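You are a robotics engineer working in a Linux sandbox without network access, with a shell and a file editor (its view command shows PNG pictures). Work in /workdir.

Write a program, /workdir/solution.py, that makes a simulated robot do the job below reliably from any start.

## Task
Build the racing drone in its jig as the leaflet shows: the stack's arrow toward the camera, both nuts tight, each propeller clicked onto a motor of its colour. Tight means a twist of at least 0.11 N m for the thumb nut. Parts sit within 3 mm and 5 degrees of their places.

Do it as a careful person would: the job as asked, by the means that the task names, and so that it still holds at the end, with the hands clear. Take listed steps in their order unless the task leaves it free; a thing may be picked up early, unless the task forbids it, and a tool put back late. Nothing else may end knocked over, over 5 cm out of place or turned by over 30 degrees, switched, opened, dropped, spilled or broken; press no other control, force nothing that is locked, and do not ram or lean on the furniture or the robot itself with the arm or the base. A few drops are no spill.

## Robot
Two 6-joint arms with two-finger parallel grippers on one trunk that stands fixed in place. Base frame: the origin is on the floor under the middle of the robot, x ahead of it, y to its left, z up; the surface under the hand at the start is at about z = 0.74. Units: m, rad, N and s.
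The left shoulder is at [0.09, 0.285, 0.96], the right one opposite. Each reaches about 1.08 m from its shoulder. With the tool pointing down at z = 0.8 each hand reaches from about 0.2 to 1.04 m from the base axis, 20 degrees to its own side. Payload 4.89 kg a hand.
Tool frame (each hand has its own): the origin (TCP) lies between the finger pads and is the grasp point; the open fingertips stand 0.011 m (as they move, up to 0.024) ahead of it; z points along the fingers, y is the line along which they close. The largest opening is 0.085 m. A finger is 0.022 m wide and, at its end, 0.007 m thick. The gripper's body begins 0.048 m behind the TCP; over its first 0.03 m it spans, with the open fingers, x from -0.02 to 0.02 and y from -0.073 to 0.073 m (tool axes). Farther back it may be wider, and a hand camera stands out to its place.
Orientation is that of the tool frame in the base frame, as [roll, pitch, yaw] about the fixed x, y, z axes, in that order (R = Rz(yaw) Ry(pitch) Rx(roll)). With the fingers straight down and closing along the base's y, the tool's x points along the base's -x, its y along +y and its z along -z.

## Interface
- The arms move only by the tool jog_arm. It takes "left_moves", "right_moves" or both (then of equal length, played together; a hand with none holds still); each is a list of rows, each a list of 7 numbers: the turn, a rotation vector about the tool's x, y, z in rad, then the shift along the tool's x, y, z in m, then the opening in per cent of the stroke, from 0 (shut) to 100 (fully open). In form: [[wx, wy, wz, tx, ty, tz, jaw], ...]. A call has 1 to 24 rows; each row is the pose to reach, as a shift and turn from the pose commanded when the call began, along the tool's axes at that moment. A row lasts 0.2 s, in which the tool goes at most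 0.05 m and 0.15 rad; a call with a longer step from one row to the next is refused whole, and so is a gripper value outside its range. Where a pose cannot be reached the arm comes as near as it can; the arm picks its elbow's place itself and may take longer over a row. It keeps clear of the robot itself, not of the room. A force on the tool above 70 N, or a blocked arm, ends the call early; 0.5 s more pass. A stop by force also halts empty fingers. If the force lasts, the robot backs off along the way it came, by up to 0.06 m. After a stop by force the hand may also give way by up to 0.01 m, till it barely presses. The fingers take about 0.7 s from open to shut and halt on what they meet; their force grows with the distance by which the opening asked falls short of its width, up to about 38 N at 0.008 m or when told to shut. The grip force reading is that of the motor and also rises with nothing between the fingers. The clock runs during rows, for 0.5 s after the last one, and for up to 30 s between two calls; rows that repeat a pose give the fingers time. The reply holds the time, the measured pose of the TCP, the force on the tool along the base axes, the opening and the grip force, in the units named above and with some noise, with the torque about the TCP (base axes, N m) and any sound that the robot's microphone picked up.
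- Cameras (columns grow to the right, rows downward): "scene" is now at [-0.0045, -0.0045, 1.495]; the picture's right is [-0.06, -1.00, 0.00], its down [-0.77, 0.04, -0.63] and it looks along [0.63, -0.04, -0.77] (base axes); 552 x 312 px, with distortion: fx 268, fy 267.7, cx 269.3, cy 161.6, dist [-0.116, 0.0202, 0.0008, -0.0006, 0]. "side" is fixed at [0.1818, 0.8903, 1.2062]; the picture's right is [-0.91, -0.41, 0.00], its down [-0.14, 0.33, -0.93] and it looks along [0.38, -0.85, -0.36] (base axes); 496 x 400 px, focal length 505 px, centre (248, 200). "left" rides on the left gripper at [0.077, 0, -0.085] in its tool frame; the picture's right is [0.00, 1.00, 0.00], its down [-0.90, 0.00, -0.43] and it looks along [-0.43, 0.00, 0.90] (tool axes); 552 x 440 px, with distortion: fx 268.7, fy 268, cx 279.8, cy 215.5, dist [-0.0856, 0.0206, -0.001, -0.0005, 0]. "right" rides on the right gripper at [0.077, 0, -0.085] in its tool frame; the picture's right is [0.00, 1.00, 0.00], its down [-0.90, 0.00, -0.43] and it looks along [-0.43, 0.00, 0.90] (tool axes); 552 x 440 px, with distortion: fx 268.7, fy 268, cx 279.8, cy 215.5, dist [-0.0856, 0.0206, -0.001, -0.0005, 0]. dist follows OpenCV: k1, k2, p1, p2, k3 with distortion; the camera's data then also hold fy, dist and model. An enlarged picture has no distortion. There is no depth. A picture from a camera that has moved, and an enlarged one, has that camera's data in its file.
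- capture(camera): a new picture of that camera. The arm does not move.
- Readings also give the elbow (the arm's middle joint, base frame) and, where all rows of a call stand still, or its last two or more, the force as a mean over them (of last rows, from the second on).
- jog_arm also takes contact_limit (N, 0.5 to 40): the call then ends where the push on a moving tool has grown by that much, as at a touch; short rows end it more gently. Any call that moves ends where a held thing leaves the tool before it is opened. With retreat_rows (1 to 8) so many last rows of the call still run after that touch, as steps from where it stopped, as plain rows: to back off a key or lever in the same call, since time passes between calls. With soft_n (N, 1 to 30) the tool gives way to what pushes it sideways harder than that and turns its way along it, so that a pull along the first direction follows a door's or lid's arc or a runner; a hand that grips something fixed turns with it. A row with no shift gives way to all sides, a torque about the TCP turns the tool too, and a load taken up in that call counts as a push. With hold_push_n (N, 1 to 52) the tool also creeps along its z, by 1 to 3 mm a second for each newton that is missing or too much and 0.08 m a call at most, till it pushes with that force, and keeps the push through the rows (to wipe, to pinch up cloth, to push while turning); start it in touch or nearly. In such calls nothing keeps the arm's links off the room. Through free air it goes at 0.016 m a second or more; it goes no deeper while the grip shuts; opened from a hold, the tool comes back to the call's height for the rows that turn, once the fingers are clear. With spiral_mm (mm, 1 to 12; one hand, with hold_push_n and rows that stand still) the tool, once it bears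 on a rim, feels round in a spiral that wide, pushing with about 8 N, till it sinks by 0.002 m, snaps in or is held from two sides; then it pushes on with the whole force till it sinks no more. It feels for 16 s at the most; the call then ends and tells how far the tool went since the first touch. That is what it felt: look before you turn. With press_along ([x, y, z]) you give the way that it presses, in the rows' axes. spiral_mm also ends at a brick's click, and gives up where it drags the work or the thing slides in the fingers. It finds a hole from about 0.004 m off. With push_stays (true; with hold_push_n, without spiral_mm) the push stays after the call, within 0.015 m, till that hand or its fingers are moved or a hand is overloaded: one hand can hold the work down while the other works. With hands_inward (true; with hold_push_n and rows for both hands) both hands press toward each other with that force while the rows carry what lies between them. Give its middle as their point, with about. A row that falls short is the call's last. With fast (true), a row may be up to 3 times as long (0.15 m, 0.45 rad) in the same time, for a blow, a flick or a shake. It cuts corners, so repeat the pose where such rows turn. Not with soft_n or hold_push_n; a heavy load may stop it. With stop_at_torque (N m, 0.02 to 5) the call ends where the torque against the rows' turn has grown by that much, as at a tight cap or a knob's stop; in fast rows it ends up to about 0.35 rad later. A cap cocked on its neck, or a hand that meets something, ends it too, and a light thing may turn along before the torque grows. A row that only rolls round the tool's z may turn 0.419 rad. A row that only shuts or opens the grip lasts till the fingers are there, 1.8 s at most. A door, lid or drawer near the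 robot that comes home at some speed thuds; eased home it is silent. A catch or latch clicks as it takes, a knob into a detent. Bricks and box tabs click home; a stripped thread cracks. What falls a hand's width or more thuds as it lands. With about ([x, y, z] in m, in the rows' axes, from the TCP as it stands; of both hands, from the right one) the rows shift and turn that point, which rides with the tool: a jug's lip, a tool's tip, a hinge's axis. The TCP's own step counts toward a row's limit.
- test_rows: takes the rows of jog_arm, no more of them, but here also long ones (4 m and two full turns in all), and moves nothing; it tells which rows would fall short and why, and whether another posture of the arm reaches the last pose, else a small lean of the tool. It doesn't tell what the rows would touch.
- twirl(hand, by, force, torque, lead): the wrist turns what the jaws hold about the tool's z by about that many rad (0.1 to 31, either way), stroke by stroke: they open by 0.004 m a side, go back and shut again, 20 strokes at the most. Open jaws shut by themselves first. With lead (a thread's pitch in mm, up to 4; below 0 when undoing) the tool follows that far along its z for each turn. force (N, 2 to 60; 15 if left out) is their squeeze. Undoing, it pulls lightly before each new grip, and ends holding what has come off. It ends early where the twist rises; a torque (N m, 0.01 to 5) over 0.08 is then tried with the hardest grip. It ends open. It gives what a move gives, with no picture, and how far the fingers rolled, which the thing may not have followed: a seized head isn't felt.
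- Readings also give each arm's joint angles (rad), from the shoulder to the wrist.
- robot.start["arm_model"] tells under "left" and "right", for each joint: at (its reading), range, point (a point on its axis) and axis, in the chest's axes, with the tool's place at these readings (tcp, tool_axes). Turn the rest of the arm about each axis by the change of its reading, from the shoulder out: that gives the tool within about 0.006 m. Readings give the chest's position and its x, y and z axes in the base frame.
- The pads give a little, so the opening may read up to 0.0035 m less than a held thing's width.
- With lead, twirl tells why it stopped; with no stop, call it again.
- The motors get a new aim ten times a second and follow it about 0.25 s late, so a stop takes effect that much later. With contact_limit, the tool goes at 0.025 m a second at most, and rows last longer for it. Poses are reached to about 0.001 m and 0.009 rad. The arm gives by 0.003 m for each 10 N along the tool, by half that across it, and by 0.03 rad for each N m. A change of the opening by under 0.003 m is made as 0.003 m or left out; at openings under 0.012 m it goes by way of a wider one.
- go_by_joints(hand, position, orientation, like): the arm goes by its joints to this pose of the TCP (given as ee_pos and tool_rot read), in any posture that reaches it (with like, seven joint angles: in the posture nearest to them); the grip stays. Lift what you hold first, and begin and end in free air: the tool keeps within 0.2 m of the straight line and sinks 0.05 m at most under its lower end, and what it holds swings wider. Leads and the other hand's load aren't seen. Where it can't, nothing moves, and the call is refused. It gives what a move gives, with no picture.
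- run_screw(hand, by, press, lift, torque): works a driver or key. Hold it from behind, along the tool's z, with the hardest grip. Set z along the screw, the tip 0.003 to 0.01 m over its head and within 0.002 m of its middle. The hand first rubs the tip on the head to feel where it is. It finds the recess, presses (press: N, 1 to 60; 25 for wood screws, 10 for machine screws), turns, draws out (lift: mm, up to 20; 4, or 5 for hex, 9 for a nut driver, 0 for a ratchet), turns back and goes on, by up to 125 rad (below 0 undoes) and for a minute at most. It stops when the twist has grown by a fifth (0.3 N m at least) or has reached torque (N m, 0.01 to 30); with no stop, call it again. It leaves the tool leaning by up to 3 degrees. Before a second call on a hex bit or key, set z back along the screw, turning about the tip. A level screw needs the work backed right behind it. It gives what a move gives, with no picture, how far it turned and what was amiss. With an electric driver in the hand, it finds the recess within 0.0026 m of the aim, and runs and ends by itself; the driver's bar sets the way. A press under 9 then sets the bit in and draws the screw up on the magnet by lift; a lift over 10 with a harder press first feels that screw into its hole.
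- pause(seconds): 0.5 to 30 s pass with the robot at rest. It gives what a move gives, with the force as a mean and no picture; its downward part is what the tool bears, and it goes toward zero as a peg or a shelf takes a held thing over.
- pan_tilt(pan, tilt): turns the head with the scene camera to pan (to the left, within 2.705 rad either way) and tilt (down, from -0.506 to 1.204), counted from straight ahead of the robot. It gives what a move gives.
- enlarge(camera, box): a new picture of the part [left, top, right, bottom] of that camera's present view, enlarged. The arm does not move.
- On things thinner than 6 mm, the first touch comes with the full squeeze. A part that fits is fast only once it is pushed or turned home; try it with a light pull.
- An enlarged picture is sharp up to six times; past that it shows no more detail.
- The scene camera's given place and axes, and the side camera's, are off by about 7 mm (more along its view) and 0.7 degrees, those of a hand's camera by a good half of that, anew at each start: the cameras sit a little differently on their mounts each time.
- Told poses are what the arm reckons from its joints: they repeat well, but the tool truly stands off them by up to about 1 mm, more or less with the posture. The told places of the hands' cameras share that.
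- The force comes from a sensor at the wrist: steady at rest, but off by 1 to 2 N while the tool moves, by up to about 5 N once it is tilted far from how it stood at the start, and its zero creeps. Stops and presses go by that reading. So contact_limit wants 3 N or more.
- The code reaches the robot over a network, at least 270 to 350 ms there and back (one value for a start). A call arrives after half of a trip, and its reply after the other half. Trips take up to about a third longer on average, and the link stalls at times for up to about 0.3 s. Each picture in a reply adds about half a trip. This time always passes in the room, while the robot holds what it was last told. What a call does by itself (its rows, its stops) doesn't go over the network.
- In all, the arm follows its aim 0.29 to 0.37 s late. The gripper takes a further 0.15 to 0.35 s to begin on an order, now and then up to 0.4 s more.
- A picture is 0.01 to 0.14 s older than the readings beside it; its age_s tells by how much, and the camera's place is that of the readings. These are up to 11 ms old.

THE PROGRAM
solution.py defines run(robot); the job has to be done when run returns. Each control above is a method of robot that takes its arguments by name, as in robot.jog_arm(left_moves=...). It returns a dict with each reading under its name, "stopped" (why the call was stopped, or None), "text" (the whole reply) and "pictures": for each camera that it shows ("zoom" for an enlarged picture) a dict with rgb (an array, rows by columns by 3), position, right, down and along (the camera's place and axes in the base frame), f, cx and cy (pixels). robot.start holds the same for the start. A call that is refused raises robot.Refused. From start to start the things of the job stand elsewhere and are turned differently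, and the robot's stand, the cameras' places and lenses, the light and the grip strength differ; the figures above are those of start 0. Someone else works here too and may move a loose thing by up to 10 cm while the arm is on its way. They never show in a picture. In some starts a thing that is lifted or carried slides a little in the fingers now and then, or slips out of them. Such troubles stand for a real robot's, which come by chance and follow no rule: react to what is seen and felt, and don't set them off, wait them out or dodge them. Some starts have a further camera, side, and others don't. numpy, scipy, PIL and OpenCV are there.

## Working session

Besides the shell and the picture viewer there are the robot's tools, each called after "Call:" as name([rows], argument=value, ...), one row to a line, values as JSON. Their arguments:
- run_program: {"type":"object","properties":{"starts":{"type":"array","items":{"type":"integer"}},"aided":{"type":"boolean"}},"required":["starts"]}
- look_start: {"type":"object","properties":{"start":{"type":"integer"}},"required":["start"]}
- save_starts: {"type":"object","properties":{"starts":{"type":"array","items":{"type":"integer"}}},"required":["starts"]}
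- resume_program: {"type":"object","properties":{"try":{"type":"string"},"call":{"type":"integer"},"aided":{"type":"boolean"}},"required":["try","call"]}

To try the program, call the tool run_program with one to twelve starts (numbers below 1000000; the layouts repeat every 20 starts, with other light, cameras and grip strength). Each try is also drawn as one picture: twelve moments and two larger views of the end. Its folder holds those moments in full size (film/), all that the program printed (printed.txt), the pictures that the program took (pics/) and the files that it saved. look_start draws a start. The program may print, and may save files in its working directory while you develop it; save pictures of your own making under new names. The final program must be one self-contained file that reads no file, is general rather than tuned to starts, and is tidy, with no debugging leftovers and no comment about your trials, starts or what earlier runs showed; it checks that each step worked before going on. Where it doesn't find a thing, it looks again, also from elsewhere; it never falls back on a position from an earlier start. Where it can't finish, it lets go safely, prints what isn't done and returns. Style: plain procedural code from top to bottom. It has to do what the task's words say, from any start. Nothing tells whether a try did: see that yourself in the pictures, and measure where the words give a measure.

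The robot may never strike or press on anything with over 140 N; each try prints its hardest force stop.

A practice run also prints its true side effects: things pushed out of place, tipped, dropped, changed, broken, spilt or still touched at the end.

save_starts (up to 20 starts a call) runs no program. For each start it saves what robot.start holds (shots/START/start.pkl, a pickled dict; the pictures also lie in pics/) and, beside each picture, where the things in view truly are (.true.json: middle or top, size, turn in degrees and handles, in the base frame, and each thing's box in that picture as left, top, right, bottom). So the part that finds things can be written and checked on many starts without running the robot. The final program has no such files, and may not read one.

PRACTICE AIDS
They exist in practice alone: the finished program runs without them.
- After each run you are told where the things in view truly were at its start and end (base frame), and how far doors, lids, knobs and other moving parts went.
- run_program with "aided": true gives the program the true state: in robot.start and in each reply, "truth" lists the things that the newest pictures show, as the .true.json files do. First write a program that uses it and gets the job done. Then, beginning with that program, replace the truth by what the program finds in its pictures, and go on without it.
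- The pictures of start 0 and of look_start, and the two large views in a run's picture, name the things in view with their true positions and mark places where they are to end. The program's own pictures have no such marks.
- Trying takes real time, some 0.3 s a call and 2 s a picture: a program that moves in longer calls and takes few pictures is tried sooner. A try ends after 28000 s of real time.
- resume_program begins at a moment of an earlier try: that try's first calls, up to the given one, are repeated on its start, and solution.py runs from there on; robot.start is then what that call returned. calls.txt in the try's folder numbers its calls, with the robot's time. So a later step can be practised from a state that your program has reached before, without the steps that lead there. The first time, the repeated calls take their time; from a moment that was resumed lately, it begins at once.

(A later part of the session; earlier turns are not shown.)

```bash
cd /workdir/dev; ls; wc -l geo.py parts.py vision.py motion.py setup.py seek.py pick.py job.py wrap.py; cat build.py; cat geo.py parts.py
```

```text
ba.py
build.py
data.py
dbg.py
dump.py
e1.py
e2.py
e3.py
e4.py
ed.py
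geo.py
job.py
job_old.py
lg.sh
lib0.py
m1.py
m2.py
m3.py
m4.py
m5.py
m6.py
m7.py
m8.py
m9.py
mont.py
motion.py
parts.py
pick.py
pics.py
pm.py
rp.py
seek.py
setup.py
show.py
sm.sh
t1.py
t10.py
t11.py
t2.py
t3.py
t4.py
t5.py
t6.py
t7.py
t8.py
t9.py
vision.py
wrap.py
x_drop.py
x_fall.py
x_reach.py
  314 geo.py
  284 parts.py
   91 vision.py
  306 motion.py
  124 setup.py
  145 seek.py
  244 pick.py
  251 job.py
   40 wrap.py
 1799 total
import sys,re
def build(files,dev=True,out='/workdir/solution.py',extra=''):
    src=''
    for f in files:
        t=open('/workdir/dev/'+f+'.py').read()
        t=re.sub(r'^from (geo|parts|vision|motion|setup|seek|pick|job) import \*\n','\n\n',t,flags=re.M)
        t=t.replace('from scipy.optimize import least_squares\n','').replace('from scipy.spatial.distance import cdist\n','')
        src+=t
    src=src.replace('from scipy.spatial.transform','from scipy.optimize import least_squares\nfrom scipy.spatial.distance import cdist\nfrom scipy.spatial.transform',1)
    if dev: src+=open('/workdir/dev/wrap.py').read()+extra
    else: src=''.join(l for l in src.splitlines(True) if not l.rstrip().endswith('# dev'))
    compile(src,'s','exec'); open(out,'w').write(src)
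if __name__=='__main__':
    build(['geo','parts','vision','motion','setup','seek','pick','job'],'final' not in sys.argv,extra=''.join(open('/workdir/dev/'+a).read() for a in sys.argv[1:] if a!='final'))
import cv2
import numpy as np
from scipy.spatial.transform import Rotation

MM = 0.001
UP = (0, 0, 1)


# ---------------------------------------------------------------- poses (4 x 4 matrices)

def shift(x=0.0, y=0.0, z=0.0):
    T = np.eye(4)
    T[:3, 3] = x, y, z
    return T


def twist(v):
    """Pose from a rotation vector v[:3] and a shift v[3:]."""
    T = shift(*v[3:])
    T[:3, :3] = cv2.Rodrigues(np.array(v[:3], float))[0]
    return T


def untwist(T):
    return np.r_[Rotation.from_matrix(T[:3, :3]).as_rotvec(), T[:3, 3]]


def turn(x=0.0, y=0.0, z=0.0):
    return twist([x, y, z, 0, 0, 0])


def flat(x, y, z, yaw):
    return shift(x, y, z) @ turn(z=yaw)


def turned(T, angles):
    return [T @ turn(z=angle) for angle in angles]


def at_height(T, z):
    return shift(z=z - T[2, 3]) @ T


def inv(T):
    return np.linalg.inv(T)


def apply(T, points):
    return np.asarray(points, float) @ T[:3, :3].T + T[:3, 3]


def wrap(angle):
    return (angle + np.pi) % (2 * np.pi) - np.pi


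def yaw_of(T):
    return np.arctan2(T[1, 0] - T[0, 1], T[0, 0] + T[1, 1])


def tilt_of(T):
    return np.arccos(np.clip(T[2, 2], -1, 1))


# ---------------------------------------------------------------- wire models (drawn in mm)

def new_model():
    return {"edges": [], "rods": [], "solids": [], "spots": []}


def ring(x, y, r, n=24):
    a = (np.arange(n) + 0.5) * 2 * np.pi / n
    return np.c_[x + r * np.cos(a), y + r * np.sin(a)]


def rectangle(x0, x1, y0, y1, r=0.0):
    corners = [(x1 - r, y1 - r), (x0 + r, y1 - r), (x0 + r, y0 + r), (x1 - r, y0 + r)]
    if r == 0:
        return np.array(corners, float)
    return np.array([(x + r * np.cos(a), y + r * np.sin(a)) for k, (x, y) in enumerate(corners)
                     for a in (k + np.linspace(0, 1, 5)) * np.pi / 2])


def add_line(model, a, b, face1, face2, step):
    """Sample points of a straight edge; it shows where one of its two faces does."""
    a, b = np.array(a, float), np.array(b, float)
    length = np.linalg.norm(b - a)
    n = max(1, round(length / step))
    for s in (np.arange(n) + 0.5) / n:
        model["edges"].append(np.r_[(a + s * (b - a)) * MM, (b - a) / length, face1, face2])


def sides_of(outline):
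    for a, b in zip(outline, np.roll(outline, -1, axis=0)):
        out = np.array([b[1] - a[1], a[0] - b[0], 0.0])
        yield a, b, out / np.linalg.norm(out)


def add_mark(model, outline, z, step=1.5):
    """An outline on a top face: a print or the rim of a hole."""
    for a, b, _ in sides_of(outline):
        add_line(model, [*a, z], [*b, z], UP, UP, step)


def add_solid(model, outline, z0, z1):
    """A convex prism that hides what lies behind it."""
    planes = [[*out, out[:2] @ a * MM] for a, _, out in sides_of(outline)]
    model["solids"].append(np.array(planes + [[0, 0, 1, z1 * MM], [0, 0, -1, -z0 * MM]]))


def add_prism(model, outline, z0, z1, step=1.5, foot=True, solid=True):
    for a, b, out in sides_of(outline):
        add_line(model, [*a, z1], [*b, z1], UP, out, step)
        if foot:
            add_line(model, [*a, z0], [*b, z0], (0, 0, -1), out, step)
    if solid:
        add_solid(model, outline, z0, z1)


def add_rod(model, x, y, r, z0, z1, step=1.5):
    """The two flanks of an upright cylinder."""
    n = max(1, round((z1 - z0) / step))
    for s in (np.arange(n) + 0.5) / n:
        model["rods"].append(np.array([x, y, z0 + s * (z1 - z0), r]) * MM)


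def add_cylinder(model, x, y, r, z0, z1, n=32, foot=True):
    add_prism(model, ring(x, y, r, n), z0, z1, 9, foot, False)
    add_rod(model, x, y, r, z0, z1)
    add_solid(model, ring(x, y, r, 10), z0, z1)


def add_pin(model, x, y, r, z0, z1, tip, cone):
    add_rod(model, x, y, r, z0, z1 - cone)
    add_mark(model, ring(x, y, tip, 10), z1, 9)
    add_solid(model, ring(x, y, r, 8), z0, z1 - cone)


def add_spots(model, colour, points, z):
    """A group of points that all show one colour."""
    model["spots"].append((colour, np.array([(x, y, z) for x, y in points]) * MM))


def finish(model):
    return {**model, "edges": np.reshape(model["edges"], (-1, 12)), "rods": np.reshape(model["rods"], (-1, 4))}


# ---------------------------------------------------------------- pictures

def project(view, points):
    c = apply(inv(view["T"]), points)
    x, y = c[..., 0] / np.maximum(c[..., 2], 1e-3), c[..., 1] / np.maximum(c[..., 2], 1e-3)
    k1, k2, p1, p2 = view["dist"][:4]
    r2 = np.minimum(x * x + y * y, 4.0)
    k = 1 + k1 * r2 + k2 * r2 * r2
    u = x * k + 2 * p1 * x * y + p2 * (r2 + 2 * x * x)
    v = y * k + 2 * p2 * x * y + p1 * (r2 + 2 * y * y)
    return np.stack([view["K"][0, 0] * u + view["K"][0, 2], view["K"][1, 1] * v + view["K"][1, 2]], -1)


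def on_plane(view, pixels, z):
    """Where the rays through these pixels meet the level z."""
    xy = cv2.undistortPoints(np.array(pixels, float).reshape(-1, 1, 2), view["K"], view["dist"]).reshape(-1, 2)
    rays = np.c_[xy, np.ones(len(xy))] @ view["T"][:3, :3].T
    eye = view["T"][:3, 3]
    return eye + rays * ((z - eye[2]) / np.minimum(rays[:, 2], -1e-3))[:, None]


def hidden(eye, points, solids, margin):
    """Which points lie behind one of the convex solids, each grown by margin."""
    gone = np.zeros(len(points), bool)
    for planes in solids:
        room = planes[:, 3] + margin - planes[:, :3] @ eye
        rate = (points - eye) @ planes[:, :3].T
        t = room / np.where(np.abs(rate) < 1e-12, 1e-12, rate)
        enter = np.where(rate < -1e-12, t, 0).max(1)
        leave = np.where(rate < -1e-12, 1, t).min(1)
        gone |= np.maximum(enter, 0) < np.minimum(leave, 1)
    return gone


def covered(view, points, blockers=(), margin=0.3 * MM):
    """Which points the view's own blockers, or these further ones, keep out of its sight."""
    gone = np.zeros(len(points), bool)
    for solids, place in list(blockers) + view["blockers"]:
        gone |= hidden(apply(inv(place), view["T"][:3, 3]), apply(inv(place), points), solids, margin)
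    return gone


def visible_edges(model, T, view, blockers=(), most=5000):
    """Points and directions, in the model's frame, of its edges that this view can see."""
    eye = apply(inv(T), view["T"][:3, 3])
    edges, rods = model["edges"], model["rods"]
    sight = eye - edges[:, :3]
    sight /= np.linalg.norm(sight, axis=1, keepdims=True)
    edges = edges[np.maximum((sight * edges[:, 6:9]).sum(1), (sight * edges[:, 9:]).sum(1)) > 0.12]
    points, along = [edges[:, :3]], [edges[:, 3:6]]
    sight = eye - rods[:, :3]
    reach = np.linalg.norm(sight[:, :2], axis=1)
    aslant = reach > np.maximum(0.15 * np.abs(sight[:, 2]), 1.5 * rods[:, 3])
    for side in (-1, 1):
        a = np.arctan2(sight[aslant, 1], sight[aslant, 0]) + side * np.arccos(rods[aslant, 3] / reach[aslant])
        points.append(rods[aslant, :3] + rods[aslant, 3:] * np.c_[np.cos(a), np.sin(a), 0 * a])
        along.append(np.tile([0.0, 0.0, 1.0], (len(a), 1)))
    stride = max(1, sum(map(len, points)) // most)
    points, along = np.vstack(points)[::stride], np.vstack(along)[::stride]
    world = apply(T, points)
    pixels = project(view, world)
    keep = ((pixels > 4) & (pixels < np.array(view["rgb"].shape[1::-1]) - 5)).all(1)
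    keep &= ~hidden(eye, points, model["solids"], -0.2 * MM) & ~covered(view, world, blockers)
    return points[keep], along[keep]


def edge_pixels(view, T, points, along):
    """The edges in the picture: their pixels and unit normals."""
    pixels = project(view, apply(T, points))
    d = project(view, apply(T, points + along * 0.1 * MM)) - pixels
    return pixels, np.c_[-d[:, 1], d[:, 0]] / (np.linalg.norm(d, axis=1, keepdims=True) + 1e-9)


def edge_steps(view, pixels, normals, reach):
    """Colour steps across each edge within reach pixels: their offsets and strengths (0 where none)."""
    s = np.arange(-reach - 1.5, reach + 1.6, 0.5)
    profile = 0
    for aside in (-1.0, 0.0, 1.0):
        at = pixels[:, None] + normals[:, None] * s[None, :, None] + aside * normals[:, None, ::-1] * (1, -1)
        profile = profile + cv2.remap(view["image"], at.astype(np.float32), None, cv2.INTER_LINEAR,
                                      borderMode=cv2.BORDER_REPLICATE) / 3
    step = np.sqrt(((profile[:, 4:] - profile[:, :-4]) ** 2).mean(2))
    before, here, after = step[:, :-2], step[:, 1:-1], step[:, 2:]
    peak = (here >= before) & (here > after)
    offset = s[3:-3] + 0.25 * (before - after) / np.minimum(before - 2 * here + after, -1e-6) * peak
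    return offset, np.where(peak, here, 0)


def match_edges(view, pixels, normals, spread):
    """For each edge point the likeliest colour step: its offset and a weight from 0 to 1."""
    offset, strength = edge_steps(view, pixels, normals, np.ceil(2.5 * spread))
    clear = strength ** 2 / (strength ** 2 + view["grain"] ** 2) * (strength > 0.5 * view["grain"])
    liking = clear * (strength / (strength.max(1, keepdims=True) + 1e-6)) ** 0.7 * np.exp(-0.5 * (offset / spread) ** 2)
    best = np.arange(len(pixels)), liking.argmax(1)
    return offset[best], clear[best]


def make_view(picture, fix=np.eye(4), blockers=()):
    told = shift(*picture["position"])
    told[:3, :3] = Rotation.from_matrix(np.c_[picture["right"], picture["down"], picture["along"]]).as_matrix()
    K = np.array([[picture["f"], 0, picture["cx"] - 0.5], [0, picture.get("fy", picture["f"]), picture["cy"] - 0.5], [0, 0, 1]])
    image = cv2.GaussianBlur(255 * (picture["rgb"].astype(np.float32) / 255) ** 0.65, (0, 0), 0.6)
    grain = 4 + 3 * np.median(np.abs(image[:, 2:] - image[:, :-2]))
    return {"rgb": picture["rgb"], "image": image, "grain": grain, "told": told, "T": told @ fix, "K": K,
            "dist": np.array(picture.get("dist", np.zeros(5)), float), "blockers": list(blockers)}


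def slope_maps(view, blur):
    """Gradient direction (as a doubled angle) and saturating strength of the picture at this blur."""
    image = cv2.GaussianBlur(view["image"], (0, 0), blur)
    gx, gy = cv2.Sobel(image, -1, 1, 0) / 4, cv2.Sobel(image, -1, 0, 1) / 4
    c, s, power = (gx * gx - gy * gy).mean(2), (2 * gx * gy).mean(2), (gx * gx + gy * gy).mean(2)
    size = np.sqrt(power) + 1e-6
    gain = size / (size + 2.5 * view["grain"] / (1 + blur)) / (power + 1e-6)
    return c * gain, s * gain


def search(model, starts, views, reach, step, blockers=(), keep=1):
    """Slide each start pose over a level grid; returns the poses whose edges agree best with the views."""
    scales = [view["K"][0, 0] / np.linalg.norm(starts[0][:3, 3] - view["T"][:3, 3]) for view in views]
    maps = [slope_maps(view, max(0.5, 0.45 * step * scale)) for view, scale in zip(views, scales)]
    axis = np.arange(-round(reach / step), round(reach / step) + 1) * step
    grid = np.array([(x, y, 0) for x in axis for y in axis])
    found = []
    for T in starts:
        total, count = np.zeros(len(grid)), 10
        for view, (cos2, sin2) in zip(views, maps):
            points, along = visible_edges(model, T, view, blockers, 250)
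            if len(points):
                _, n = edge_pixels(view, T, points, along)
                at = project(view, apply(T, points)[None] + grid[:, None]).astype(np.float32)
                agree = (cv2.remap(cos2, at, None, cv2.INTER_LINEAR) * (n[:, 0] ** 2 - n[:, 1] ** 2)
                         + cv2.remap(sin2, at, None, cv2.INTER_LINEAR) * 2 * n[:, 0] * n[:, 1])
                total, count = total + np.maximum(agree, -0.1).sum(1), count + len(points)
        found.append((total.max() / count, shift(*grid[total.argmax()]) @ T))
    return [T for _, T in sorted(found, key=lambda item: -item[0])[:keep]]


def refine(model, T, views, slack, spreads=(3, 2, 1.4, 1, 1), blockers=()):
    """Fit the model's pose to the edges in the views.

    slack is how far the pose may plausibly differ from T (rad and m, in the model's axes).
    Returns the pose and the share of its visible edges that were found.
    """
    prior = T
    stiff = np.diag(1 / np.array(slack, float) ** 2)
    nudges = [twist(v) for v in np.eye(6) * 1e-5]
    share = 0.0
    for spread in spreads:
        seen = [(view, *visible_edges(model, T, view, blockers)) for view in views]
        seen = [item for item in seen if len(item[1])]
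        count = sum(len(item[1]) for item in seen)
        if count < 12:
            return T, 0.0
        for _ in range(3):
            H, g, hits = stiff.copy(), -stiff @ untwist(inv(prior) @ T), 0.0
            for view, points, along in seen:
                pixels, normals = edge_pixels(view, T, points, along)
                unit = max(1, 0.25 * MM * view["K"][0, 0] / np.linalg.norm(apply(T, points[0]) - view["T"][:3, 3]))
                offset, clear = match_edges(view, pixels, normals, spread * unit)
                J = np.stack([((project(view, apply(T @ d, points)) - pixels) * normals).sum(1) for d in nudges], 1) / 1e-5
                weight = clear / (1 + (offset / (0.7 * spread * unit)) ** 2) ** 2 / (spread * unit) ** 2
                H += J.T @ (J * weight[:, None])
                g += J.T @ (weight * offset)
                hits += ((np.abs(offset) < unit) & (clear > 0.4)).sum()
            T = T @ twist(np.linalg.solve(H, g))
            share = hits / count
    return T, share
from geo import *
# ---------------------------------------------------------------- the things (z = 0 is the underside)

CORNERS = [(1, 1), (-1, 1), (-1, -1), (1, -1)]
DIAGONAL = np.sqrt(0.5)


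def jig_model():
    """Here z = 0 is the board's top, and the drone's nose points along -x."""
    m = new_model()
    add_prism(m, rectangle(-119.1, 119.1, -119.1, 119.1), -12, 0, 6, foot=False)
    add_mark(m, rectangle(-111.6, -100.4, -28, 28), 0.1, 3)
    for sx, sy in CORNERS:
        add_cylinder(m, sx * 90.5, sy * 90.5, 14, 0, 3)
        add_mark(m, ring(sx * 40, sy * 108, 4.1, 12), 0.2, 9)
        bracket = np.array([(52, 36.9), (52, 29.45), (69.4, 29.45), (69.4, 17.15), (76.9, 17.15), (76.9, 36.9)])
        add_prism(m, (bracket * (sx, sy) - (3, 0))[::sx * sy], 0, 5.8, 2, solid=False)
        for xs, ys in (((52, 76.9), (29.45, 36.9)), ((69.4, 76.9), (17.15, 36.9))):
            add_solid(m, rectangle(*sorted(np.multiply(xs, sx) - 3), *sorted(np.multiply(ys, sy))), 0, 5.8)
    add_spots(m, "wood", [(x, y) for x in (-100, -50, 0, 50, 100) for y in (-105, -55, 55, 105) if abs(x * y) < 9000], 0)
    add_spots(m, "not wood", [(x, y) for x in (-50, -25, 0, 25, 45) for y in (-15, 15)], 3)
    add_spots(m, "not wood", [p for s in (-135, 135) for t in (-90, -30, 30, 90) for p in ((s, t), (t, s))], 0)
    return finish(m)


def bottom_model():
    m = new_model()
    add_prism(m, rectangle(-72, 66, -29, 29, 5), 0, 2.9, 2)
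    add_solid(m, rectangle(-77, -72, -13, 13), 0, 6)
    for x in (-40, 40):
        add_pin(m, x, 0, 2.4, 5, 49, 1.6, 1.5)
    for sx, sy in CORNERS:
        for radius, height in ((16, 8.7), (35, 15)):
            add_pin(m, sx * DIAGONAL * radius, sy * DIAGONAL * radius, 2, 2.9, height, 0.86, 2)
    return finish(m)


def arm_model(colour):
    """x runs from the drone's middle out to the motor."""
    m = new_model()
    half = [(10.5, 6.5), (11.5, 7.5), (44, 7.5), (56, 6), (106, 6), (119, 14), (134, 14), (144, 5)]
    add_prism(m, np.array([(x, -y) for x, y in half] + half[::-1]), 0, 6, solid=False)
    add_solid(m, rectangle(10.5, 120, -6, 6), 0, 6)
    add_solid(m, rectangle(10.5, 48, -7.5, 7.5), 0, 6)
    add_solid(m, ring(128, 0, 14, 8), 0, 9)
    add_prism(m, rectangle(72.2, 86.2, -6.1, 6.1), 0, 7, foot=False)
    for x in (16, 35):
        add_mark(m, ring(x, 0, 2.4, 16), 6, 9)
    add_cylinder(m, 128, 0, 14, 8.9, 22.45, 40)
    add_mark(m, ring(128, 0, 12.5, 40), 23.9, 9)
    for k in range(6):
        add_mark(m, rectangle(6.85, 11.3, -2.15, 2.15) @ turn(z=k * np.pi / 3)[:2, :2] + (128, 0), 24, 2.2)
    add_cylinder(m, 128, 0, 5.6, 23.9, 25, 20, foot=False)
    add_pin(m, 128, 0, 2.5, 25, 33, 1.35, 2)
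    add_spots(m, colour, ring(128, 0, 11, 8), 21)
    add_spots(m, "dark", [(x, 0) for x in range(16, 100, 11)], 6)
    add_spots(m, "not dark", [(x, y) for x in (20, 45, 70) for y in (-16, 16)] + [(0, 0)], 6)
    return finish(m)


def mid_model():
    m = new_model()
    add_prism(m, rectangle(-72, 65.95, -28.95, 28.95, 4.8), 0, 2.8, 2)
    for x in (-40, 40):
        add_cylinder(m, x, 0, 5.5, 2.8, 28.9, 24)
        add_mark(m, ring(x, 0, 2.9, 16), 28.9, 9)
    for sx, sy in CORNERS:
        add_mark(m, ring(sx * DIAGONAL * 35, sy * DIAGONAL * 35, 3, 12), 2.8, 9)
        add_pin(m, sx * 15.25, sy * 15.25, 1.5, 2.8, 18.9, 0.64, 2)
    add_mark(m, rectangle(-69.15, -50.1, -11.45, 11.45), 2.8)
    for a, b, z in (((-68.5, -14.05), (-50, -14.05), 13.8), ((-68.5, 14.05), (-50, 14.05), 13.8),
                    ((-47.4, -14), (-47.4, 14), 13.8), ((-71.5, -14), (-71.5, 14), 7.5)):
        add_line(m, (*a, z), (*b, z), UP, UP, 1.5)
    for *wall, z in ((-69, -50, -14, -11.8, 12), (-69, -50, 11.8, 14, 12), (-49.7, -47.5, -14, 14, 12),
                     (-71.5, -69.5, -14, 14, 7)):
        add_solid(m, rectangle(*wall), 2.8, z)
    add_spots(m, "purple", [*ring(-40, 0, 4, 4), *ring(40, 0, 4, 4)], 27)
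    add_spots(m, "orange", [(x, y) for x in (-67, -59, -51) for y in (-13, 13)] + [(-49, 0)], 11)
    add_spots(m, "dark", [(x, y) for x in (-35, 0, 30, 58) for y in (-22, 22)], 3)
    return finish(m)


def stack_model():
    """The arrow points along -x."""
    m = new_model()
    board = rectangle(-19.5, 19.5, -19.5, 19.5, 2.9)
    add_prism(m, board, 8.5, 10.1)
    add_prism(m, board, 0.2, 1.6, foot=False)
    add_solid(m, rectangle(-16, 16, -16, 16), 0, 9)
    for sx, sy in CORNERS:
        add_cylinder(m, sx * 15.25, sy * 15.25, 3.45, 10.1, 11.6, 16, foot=False)
        add_mark(m, ring(sx * 15.25, sy * 15.25, 1.9, 12), 11.6, 9)
    half = [(-6.95, 8.12), (-6.95, 3.04), (4.05, 3.04)]
    add_mark(m, np.array([(-17.12, 0)] + [(x, -y) for x, y in half] + half[::-1]), 10.1)
    add_prism(m, rectangle(7.2, 17, -5, 5), 10.1, 11.25, foot=False)
    add_spots(m, "green", [(x, y) for x in (-15, 0, 7, 15) for y in (-9, 9)], 10)
    add_spots(m, "white", [(-12, 0), (-9, -2), (-9, 2), (-4, 0), (1, 0)], 10)
    return finish(m)


def camera_model():
    """The lens points along -x."""
    m = new_model()
    add_prism(m, rectangle(-9, 9, -11, 11), 0, 22, foot=False)
    add_solid(m, rectangle(-18, -9, -5, 5), 9, 19)
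    for sx, sy in CORNERS:
        add_line(m, [sx * 9, sy * 11, 0], [sx * 9, sy * 11, 22], (sx, 0, 0), (0, sy, 0), 1.5)
    for x, facing in ((-12.1, 1), (-18, -1)):
        for a, b, out in sides_of(ring(0, 14, 7, 24)):
            add_line(m, [x, *a], [x, *b], (facing, 0, 0), (0, out[0], out[1]), 9)
    for side in (-1, 1):
        for a, b, _ in sides_of(ring(0, 14, 1.4, 8)):
            add_line(m, [a[0], 11.5 * side, a[1]], [b[0], 11.5 * side, b[1]], (0, side, 0), (0, side, 0), 9)
    add_spots(m, "white", [(x, y) for x in (-6, 0, 6) for y in (-8, 0, 8)], 22)
    add_spots(m, "dark", [(-15.5, y) for y in (-4, 0, 4)], 18)
    add_spots(m, "not white", [(x, y) for x in (-13, 14) for y in (-8, 8)] + [(0, -16), (0, 16)], 22)
    return finish(m)


def camera_spots(up):
    """The colours that the camera shows from above while this axis of it points up."""
    a, b = [axis for axis in np.eye(3) if abs(axis @ up) < 0.5]
    half, middle, lens = np.array([9, 11, 11]), np.array([0, 0, 11]), np.array([-15.5, 0, 14])
    face = [middle + half * (up + 0.7 * (i * a + j * b)) for i in (-1, 0, 1) for j in (-1, 0, 1)]
    spots = [("white", [p for p in face if up[0] > -0.5 or np.linalg.norm((p - lens)[1:]) > 8]),
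             ("not white", [middle + half * up + (half + 5) * side * axis for axis in (a, b) for side in (-1, 1)]),
             ("dark", [lens - 5.5 * b, lens + 5.5 * b])]
    return [(colour, np.array(points) * MM) for colour, points in spots[:2 if up[0] > 0.5 else 3]]


def top_model():
    m = new_model()
    add_prism(m, rectangle(-66, 66, -21.9, 21.9, 6.6), 0, 2.4, 2)
    add_prism(m, rectangle(-18.9, 18.9, -15.9, 15.9), 2.4, 4.4, 2, foot=False)
    for x in (-40, 40):
        add_mark(m, ring(x, 0, 3, 16), 2.4, 9)
    add_spots(m, "dark", [(x, y) for x in (-60, -45, -28, 28, 45, 60) for y in (-16, 16)], 2)
    add_spots(m, "not dark", [(x, y) for x in (-58, -20, 20, 58) for y in (-29, 29)] + [(-74, 0), (74, 0)], 2)
    return finish(m)


def nut_model():
    m = new_model()
    add_cylinder(m, 0, 0, 8.85, 0, 11.4, 32)
    add_mark(m, ring(0, 0, 8.45, 32), 12, 9)
    add_mark(m, ring(0, 0, 2.85, 32), 12, 9)
    add_solid(m, ring(0, 0, 8.35, 10), 11, 12)
    add_spots(m, "gold", ring(0, 0, 6, 8), 10)
    add_spots(m, "not gold", ring(0, 0, 17, 8), 6)
    return finish(m)


def propeller_model(colour):
    """The blades lie along x; red and blue ones are twisted opposite ways."""
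    m = new_model()
    add_cylinder(m, 0, 0, 7.3, 0, 10, 40, foot=False)
    add_mark(m, ring(0, 0, 2.8, 20), 10, 9)
    stations = [(9, 2.9, 0.7), (14, 3.9, 1.6), (20, 5.1, 1.9), (28, 6.7, 2.2), (36, 7.1, 2.4), (44, 6.6, 1.9),
                (52, 5.3, 1.4), (58, 4, 1), (62, 2, 0.5)]
    pitch = 1 if colour == "red" else -1
    for side, rim in CORNERS:
        points = [(side * r, side * rim * pitch * chord, 5.3 + rim * rise) for r, chord, rise in stations]
            add_line(m, a, b, UP, UP, 4)
    add_solid(m, np.array([(-63, 0), (-40, -4), (40, -4), (63, 0), (40, 4), (-40, 4)]), 4.5, 6)
    add_spots(m, colour, [(side * r, 0) for side in (-1, 1) for r in (6, 18, 30, 42, 54)], 5)
    add_spots(m, "not " + colour, [(x, y) for x in (-35, 0, 35) for y in (-15, 15)] + [(-71, 0), (71, 0)], 5)
    return finish(m)


def leaflet_model():
    """A board that leans back along x from the middle of its foot. The room behind it is out of bounds."""
    m = new_model()
    up, face = np.array([0.454, 0, 0.891]), np.array([-0.891, 0, 0.454])
    for height in (0, 95, 182, 297):
        add_line(m, height * up - (0, 210, 0), height * up + (0, 210, 0), face, face, 8 if height in (0, 297) else 30)
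    for y in (-210, 210):
        add_line(m, (0, y, 0), 297 * up + (0, y, 0), face, face, 6)
    add_solid(m, rectangle(0, 193, -210, 210), 0, 266)
    m["solids"][0] = np.vstack([m["solids"][0], [*face, 0]])
    m["solids"].append(np.array([[-1, 0, 0, -0.22]]))
    return finish(m)


JIG, BOTTOM, LEAFLET = jig_model(), bottom_model(), leaflet_model()
MODELS = {"red arm": arm_model("red"), "blue arm": arm_model("blue"), "mid plate": mid_model(), "stack": stack_model(),
          "camera": camera_model(), "top plate": top_model(), "nut": nut_model(),
          "red propeller": propeller_model("red"), "blue propeller": propeller_model("blue")}


def grips(spots, yaws, tip, width, cost=0.0, leans=(0,)):
    """Grips from above: at these places along x and yaws and leans of the hand, with the fingertips at this height."""
    return [(x, yaw, lean, tip, width, cost + 0.3 * k + abs(lean) / 12)
            for k, x in enumerate(spots) for yaw in yaws for lean in leans]


def pinches(place, yaws, width, depth):
    """Level closing lines through this place, round which the hand may lean; the fingertips pass it by depth."""
    return [(place, (0, 0, yaw), width, depth) for yaw in yaws]


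# How each sort of part is handled, in mm and degrees of its own frame.
#   core: the middle of its most telling piece       lies: the turns about x and y at which it can lie fallen over
#   grips: for setting it on its seat                pinches: for standing it up or moving it within reach
#   copies: how many yaws of it fit its seat         holes: what has to line up
#   entry: how far over its seat it meets its pins   rest: how far over its seat it stops until it is fastened
#   sight: where in the tool's frame its seat shows past it          crown: where a fingertip can press it
HANDLING = {
    "arm": dict(core=(128, 0, 16), lies=((90, 0), (-90, 0), (140, 0), (-140, 0)),
                grips=grips((85, 91, 96), (0,), 1, 12) + grips((85, 91, 96), (180,), 1, 12, 1.5),
                pinches=pinches((128, 0, 19), (0, 45, 90, 135), 28, 5) + pinches((95, 0, 3), (0,), 12, 2)
                + pinches((66, 0, 3), (0,), 12, 2) + pinches((30, 0, 3), (0,), 15, 2)
                + [((x, 0, 3), (90, 0, 0), 6, 2) for x in (95, 60)],
                copies=1, holes=((16, 0), (35, 0)), entry=12.1, rest=0, sight=(55, 28), crown=(60, 0, 6)),
    "mid plate": dict(core=(0, 0, 2), lies=(),
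                      grips=grips((0, -5, 5), (0, 180), -3.5, 58) + grips((40,), (0,), 9, 11, 1.5)
                      + grips((40,), (90, 270), 9, 11, 2) + grips((40,), (180,), 9, 11, 3)
                      + grips((20, -20, 36, -36, 52), (0, 180), -3.5, 58, 7),
                      pinches=pinches((40, 0, 21), (0, 45, 90, 135), 11, 6) + pinches((-40, 0, 23), (0,), 11, 5),
                      copies=1, holes=((-40, 0), (40, 0)), entry=40.1, rest=0, sight=(60, 58), crown=(0, 0, 2.8)),
    "stack": dict(core=(0, 0, 8), lies=(), grips=grips((0, -4, 4), (0, 180), 1.5, 39), pinches=pinches((0, 0, 6), (0, 90), 39, 4),
                  copies=1, holes=((-15, -15), (15, 15)), entry=16.1, rest=0, sight=(55, 10), crown=(0, 0, 11)),
    "camera": dict(core=(0, 0, 11), lies=((90, 0), (-90, 0), (0, 90), (0, -90), (180, 0)), grips=grips((-3,), (0, 180), 13, 22),
                   pinches=pinches((0, 0, 11), (0,), 22, 2) + pinches((-4.5, 0, 12), (90,), 27, 2),
                   copies=1, holes=((-9, -11), (9, 11)), entry=11, rest=0, sight=(50, 10), crown=(-4, 0, 22)),
    "top plate": dict(core=(0, 0, 2), lies=(),
                      grips=grips((0, -10, 10), (0, 180), -3, 44) + grips((0,), (0, 180), -1, 32, 5)
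                      + [way for side in (1, -1) for yaw, cost in ((90 - 90 * side, 2), (90 + 90 * side, 4))
                         for way in grips(side * np.array([24, 38, 52]), (yaw,), -3, 44, cost)],
                      pinches=[], copies=2, holes=((-40, 0), (40, 0)), entry=11.2, rest=0, sight=(60, 50), crown=(0, 0, 4.4)),
    "nut": dict(core=(0, 0, 6), lies=((90, 0),), grips=grips((0,), range(0, 360, 30), 5, 17.6),
                pinches=pinches((0, 0, 6), (0, 45, 90, 135), 17.6, 1),
                copies=12, holes=((0, 0),), entry=8.8, rest=6.5, sight=(35, 10), crown=(0, 0, 12)),
    "propeller": dict(core=(0, 0, 5), lies=(),
                      grips=grips((0,), (0, 180), 1.5, 15, leans=(0, 15, -15, 28, -28)) + grips((32, -32), (0, 180), 1.5, 14, 15),
                      pinches=[], copies=2, holes=((0, 0),), entry=8, rest=2.5, sight=(35, 28), crown=(0, 0, 10)),
}


def new_part(kind, T):
    """T is None while the part's place is not known at all, and sure is False while it is only a guess."""
    sort = kind.removeprefix("red ").removeprefix("blue ")
    return {"kind": kind, "sort": sort, "model": MODELS[kind], **HANDLING[sort], "T": T, "sure": T is not None,
            "misses": [], "fastened": False, "placed": False}


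def core_of(part, T):
    return apply(T, np.multiply(part["core"], MM))


def holes_of(part, T):
    return apply(T, [(x * MM, y * MM, 0) for x, y in part["holes"]])


def outline(part, T):
    return apply(T, part["model"]["edges"][::3, :3])


def lowest_of(part, T):
    return np.vstack([outline(part, T), holes_of(part, T)])[:, 2].min()


def alike(part, T):
    """The poses in which the part looks and fits the same as at T."""
    return turned(T, np.arange(part["copies"]) * 2 * np.pi / part["copies"])


def lies_of(part):
    return [turn(*np.radians(lie)) for lie in ((0, 0), *part["lies"])]


def spots_at(part, T):
    """The colours that tell the part at this pose. Of most fallen parts, only the main one does."""
    if part["sort"] == "camera":
        return camera_spots(max((lie[2, :3] for lie in lies_of(part)), key=lambda up: up @ T[2, :3]))
    return part["model"]["spots"][:1 if tilt_of(T) > 0.6 else None]


def guises(part):
    """Level sets of colour spots to search for."""
    if part["sort"] != "camera":
        return [part["model"]]
    on_back = shift(-0.011, 0, 0.009) @ turn(y=np.pi / 2)
    return [part["model"], {"spots": [(colour, apply(on_back, points)) for colour, points in spots_at(part, on_back)]}]
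```

```bash
cd /workdir/dev; cat vision.py
```

```text
from parts import *
# ---------------------------------------------------------------- finding things

HUES = {"red": (2, 16, 0.35), "blue": (213, 25, 0.35), "green": (130, 50, 0.2), "purple": (280, 35, 0.25),
        "orange": (24, 10, 0.55), "gold": (42, 12, 0.55), "wood": (38, 16, 0.2)}
YAWS = np.radians(np.arange(0, 360, 6))


def ramp(x, low, high):
    return np.clip((x - low) / (high - low), 0, 1)


def colour_map(view, colour):
    """How well each pixel shows this colour, from 0 to 1."""
    if colour.startswith("not "):
        return 1 - colour_map(view, colour[4:])
    if "hsv" not in view:
        image = cv2.GaussianBlur(view["rgb"].astype(np.float32), (0, 0), 0.6) + 1
        high, low = image.max(2), image.min(2)
        greyness = (high - low) / high + (high < 0.8 * np.median(high))
        white = np.median(image[greyness <= np.percentile(greyness, 30)], axis=0)
        gain = white.mean() / white
        view["hsv"] = cv2.split(cv2.cvtColor(image * np.where(image > 250, gain.max(), gain), cv2.COLOR_RGB2HSV))
        small = cv2.resize(np.minimum(view["hsv"][2], 255).astype(np.uint8), None, fx=0.25, fy=0.25)
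        view["ground"] = cv2.resize(cv2.medianBlur(small, 31), high.shape[::-1]) + np.float32(1)
    hue, saturation, value = view["hsv"]
    if colour == "dark":
        return ramp(value / np.maximum(view["ground"], 0.7 * np.median(view["ground"])), 0.8, 0.5) * ramp(saturation, 0.6, 0.4)
    if colour == "white":
        return ramp(value / view["ground"], 1.0, 1.15) * ramp(saturation, 0.3, 0.15)
    centre, width, least = HUES[colour]
    return (ramp(np.abs((hue - centre + 180) % 360 - 180), 1.3 * width, 0.7 * width)
            * ramp(saturation, least - 0.1, least + 0.1) * ramp(value * saturation, 8, 20))


def colour_score(model, T, view):
    """How well the model's spots show their colours at this pose."""
    means = [cv2.remap(colour_map(view, colour), project(view, apply(T, points))[None].astype(np.float32), None,
                       cv2.INTER_LINEAR).mean() for colour, points in model["spots"]]
    return np.prod(np.add(means, 0.05) / 1.05) ** (1 / len(means))


def in_sight(model, T, view):
    """The share of the model's edges that the view's blockers leave in sight."""
    return len(visible_edges(model, T, view)[0]) / (len(visible_edges(model, T, {**view, "blockers": []})[0]) + 1)


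def candidates(model, view, level, area, yaws=YAWS, cell=2 * MM, least=0.45):
    """Level poses within area (x0, x1, y0, y1) at which the model's spots show their colours, best first."""
    rim = int(max(np.linalg.norm(points[:, :2], axis=1).max() for _, points in model["spots"]) / cell) + 2
    xs, ys = [np.arange(low - rim * cell, high + rim * cell, cell) for low, high in (area[:2], area[2:])]
    grid = np.stack(np.meshgrid(xs, ys, 0.0, indexing="ij"), -1)[:, :, 0]
    nx, ny = len(xs) - 2 * rim, len(ys) - 2 * rim
    blur = max(0.3, 0.4 * cell * view["K"][0, 0] / (view["T"][2, 3] - level))
    plans = [cv2.remap(cv2.GaussianBlur(colour_map(view, colour), (0, 0), blur),
                       project(view, grid + (0, 0, level + points[0, 2])).astype(np.float32), None, cv2.INTER_LINEAR)
             for colour, points in model["spots"]]
    best, best_yaw = np.zeros((nx, ny), np.float32), np.zeros((nx, ny))
    for yaw in yaws:
        score = 1
        for plan, (_, points) in zip(plans, model["spots"]):
            steps = np.round(apply(turn(z=yaw), points)[:, :2] / cell).astype(int) + rim
            score = score * (sum(plan[i:i + nx, j:j + ny] for i, j in steps) / len(steps) + 0.05) / 1.05
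        best_yaw[score > best] = yaw
        best = np.maximum(best, score)
    best **= 1 / len(plans)
    likely = best > least
    best[likely] *= ~covered(view, grid[rim:rim + nx, rim:rim + ny][likely] + (0, 0, level), margin=3 * MM)
    found = []
    while len(found) < 6 and best.max() > least:
        i, j = np.unravel_index(best.argmax(), best.shape)
        found.append(flat(xs[i + rim], ys[j + rim], level, best_yaw[i, j]))
        cv2.circle(best, (int(j), int(i)), 10, 0, -1)
    return found


def find(model, view, level, area, yaws=YAWS, cell=2 * MM):
    """The model's likely level poses in one view, as (score, pose) pairs; scores run from 0 to 1."""
    found = []
    for T in candidates(model, view, level, area, yaws, cell):
        if in_sight(model, T, view) > 0.6:
            T = search(model, turned(T, (-0.1, -0.05, 0, 0.05, 0.1)), [view], 3 * cell, cell / 2)[0]
            T, share = refine(model, T, [view], (1e-3, 1e-3, 0.1, 0.01, 0.01, 0.002), (1.5, 1))
            found.append((np.sqrt(share * colour_score(model, T, view)), T))
    return sorted(found, key=lambda item: -item[0])


def measure(model, starts, views, reach, slack, blockers=()):
    """The best fit to be had near any of these poses: the pose and the share of its edges that were found."""
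    near = search(model, starts, views, reach, max(reach / 6, 0.5 * MM), blockers, keep=4)
    return max((refine(model, T, views, slack, blockers=blockers) for T in [starts[0]] + near), key=lambda fit: fit[1])
```

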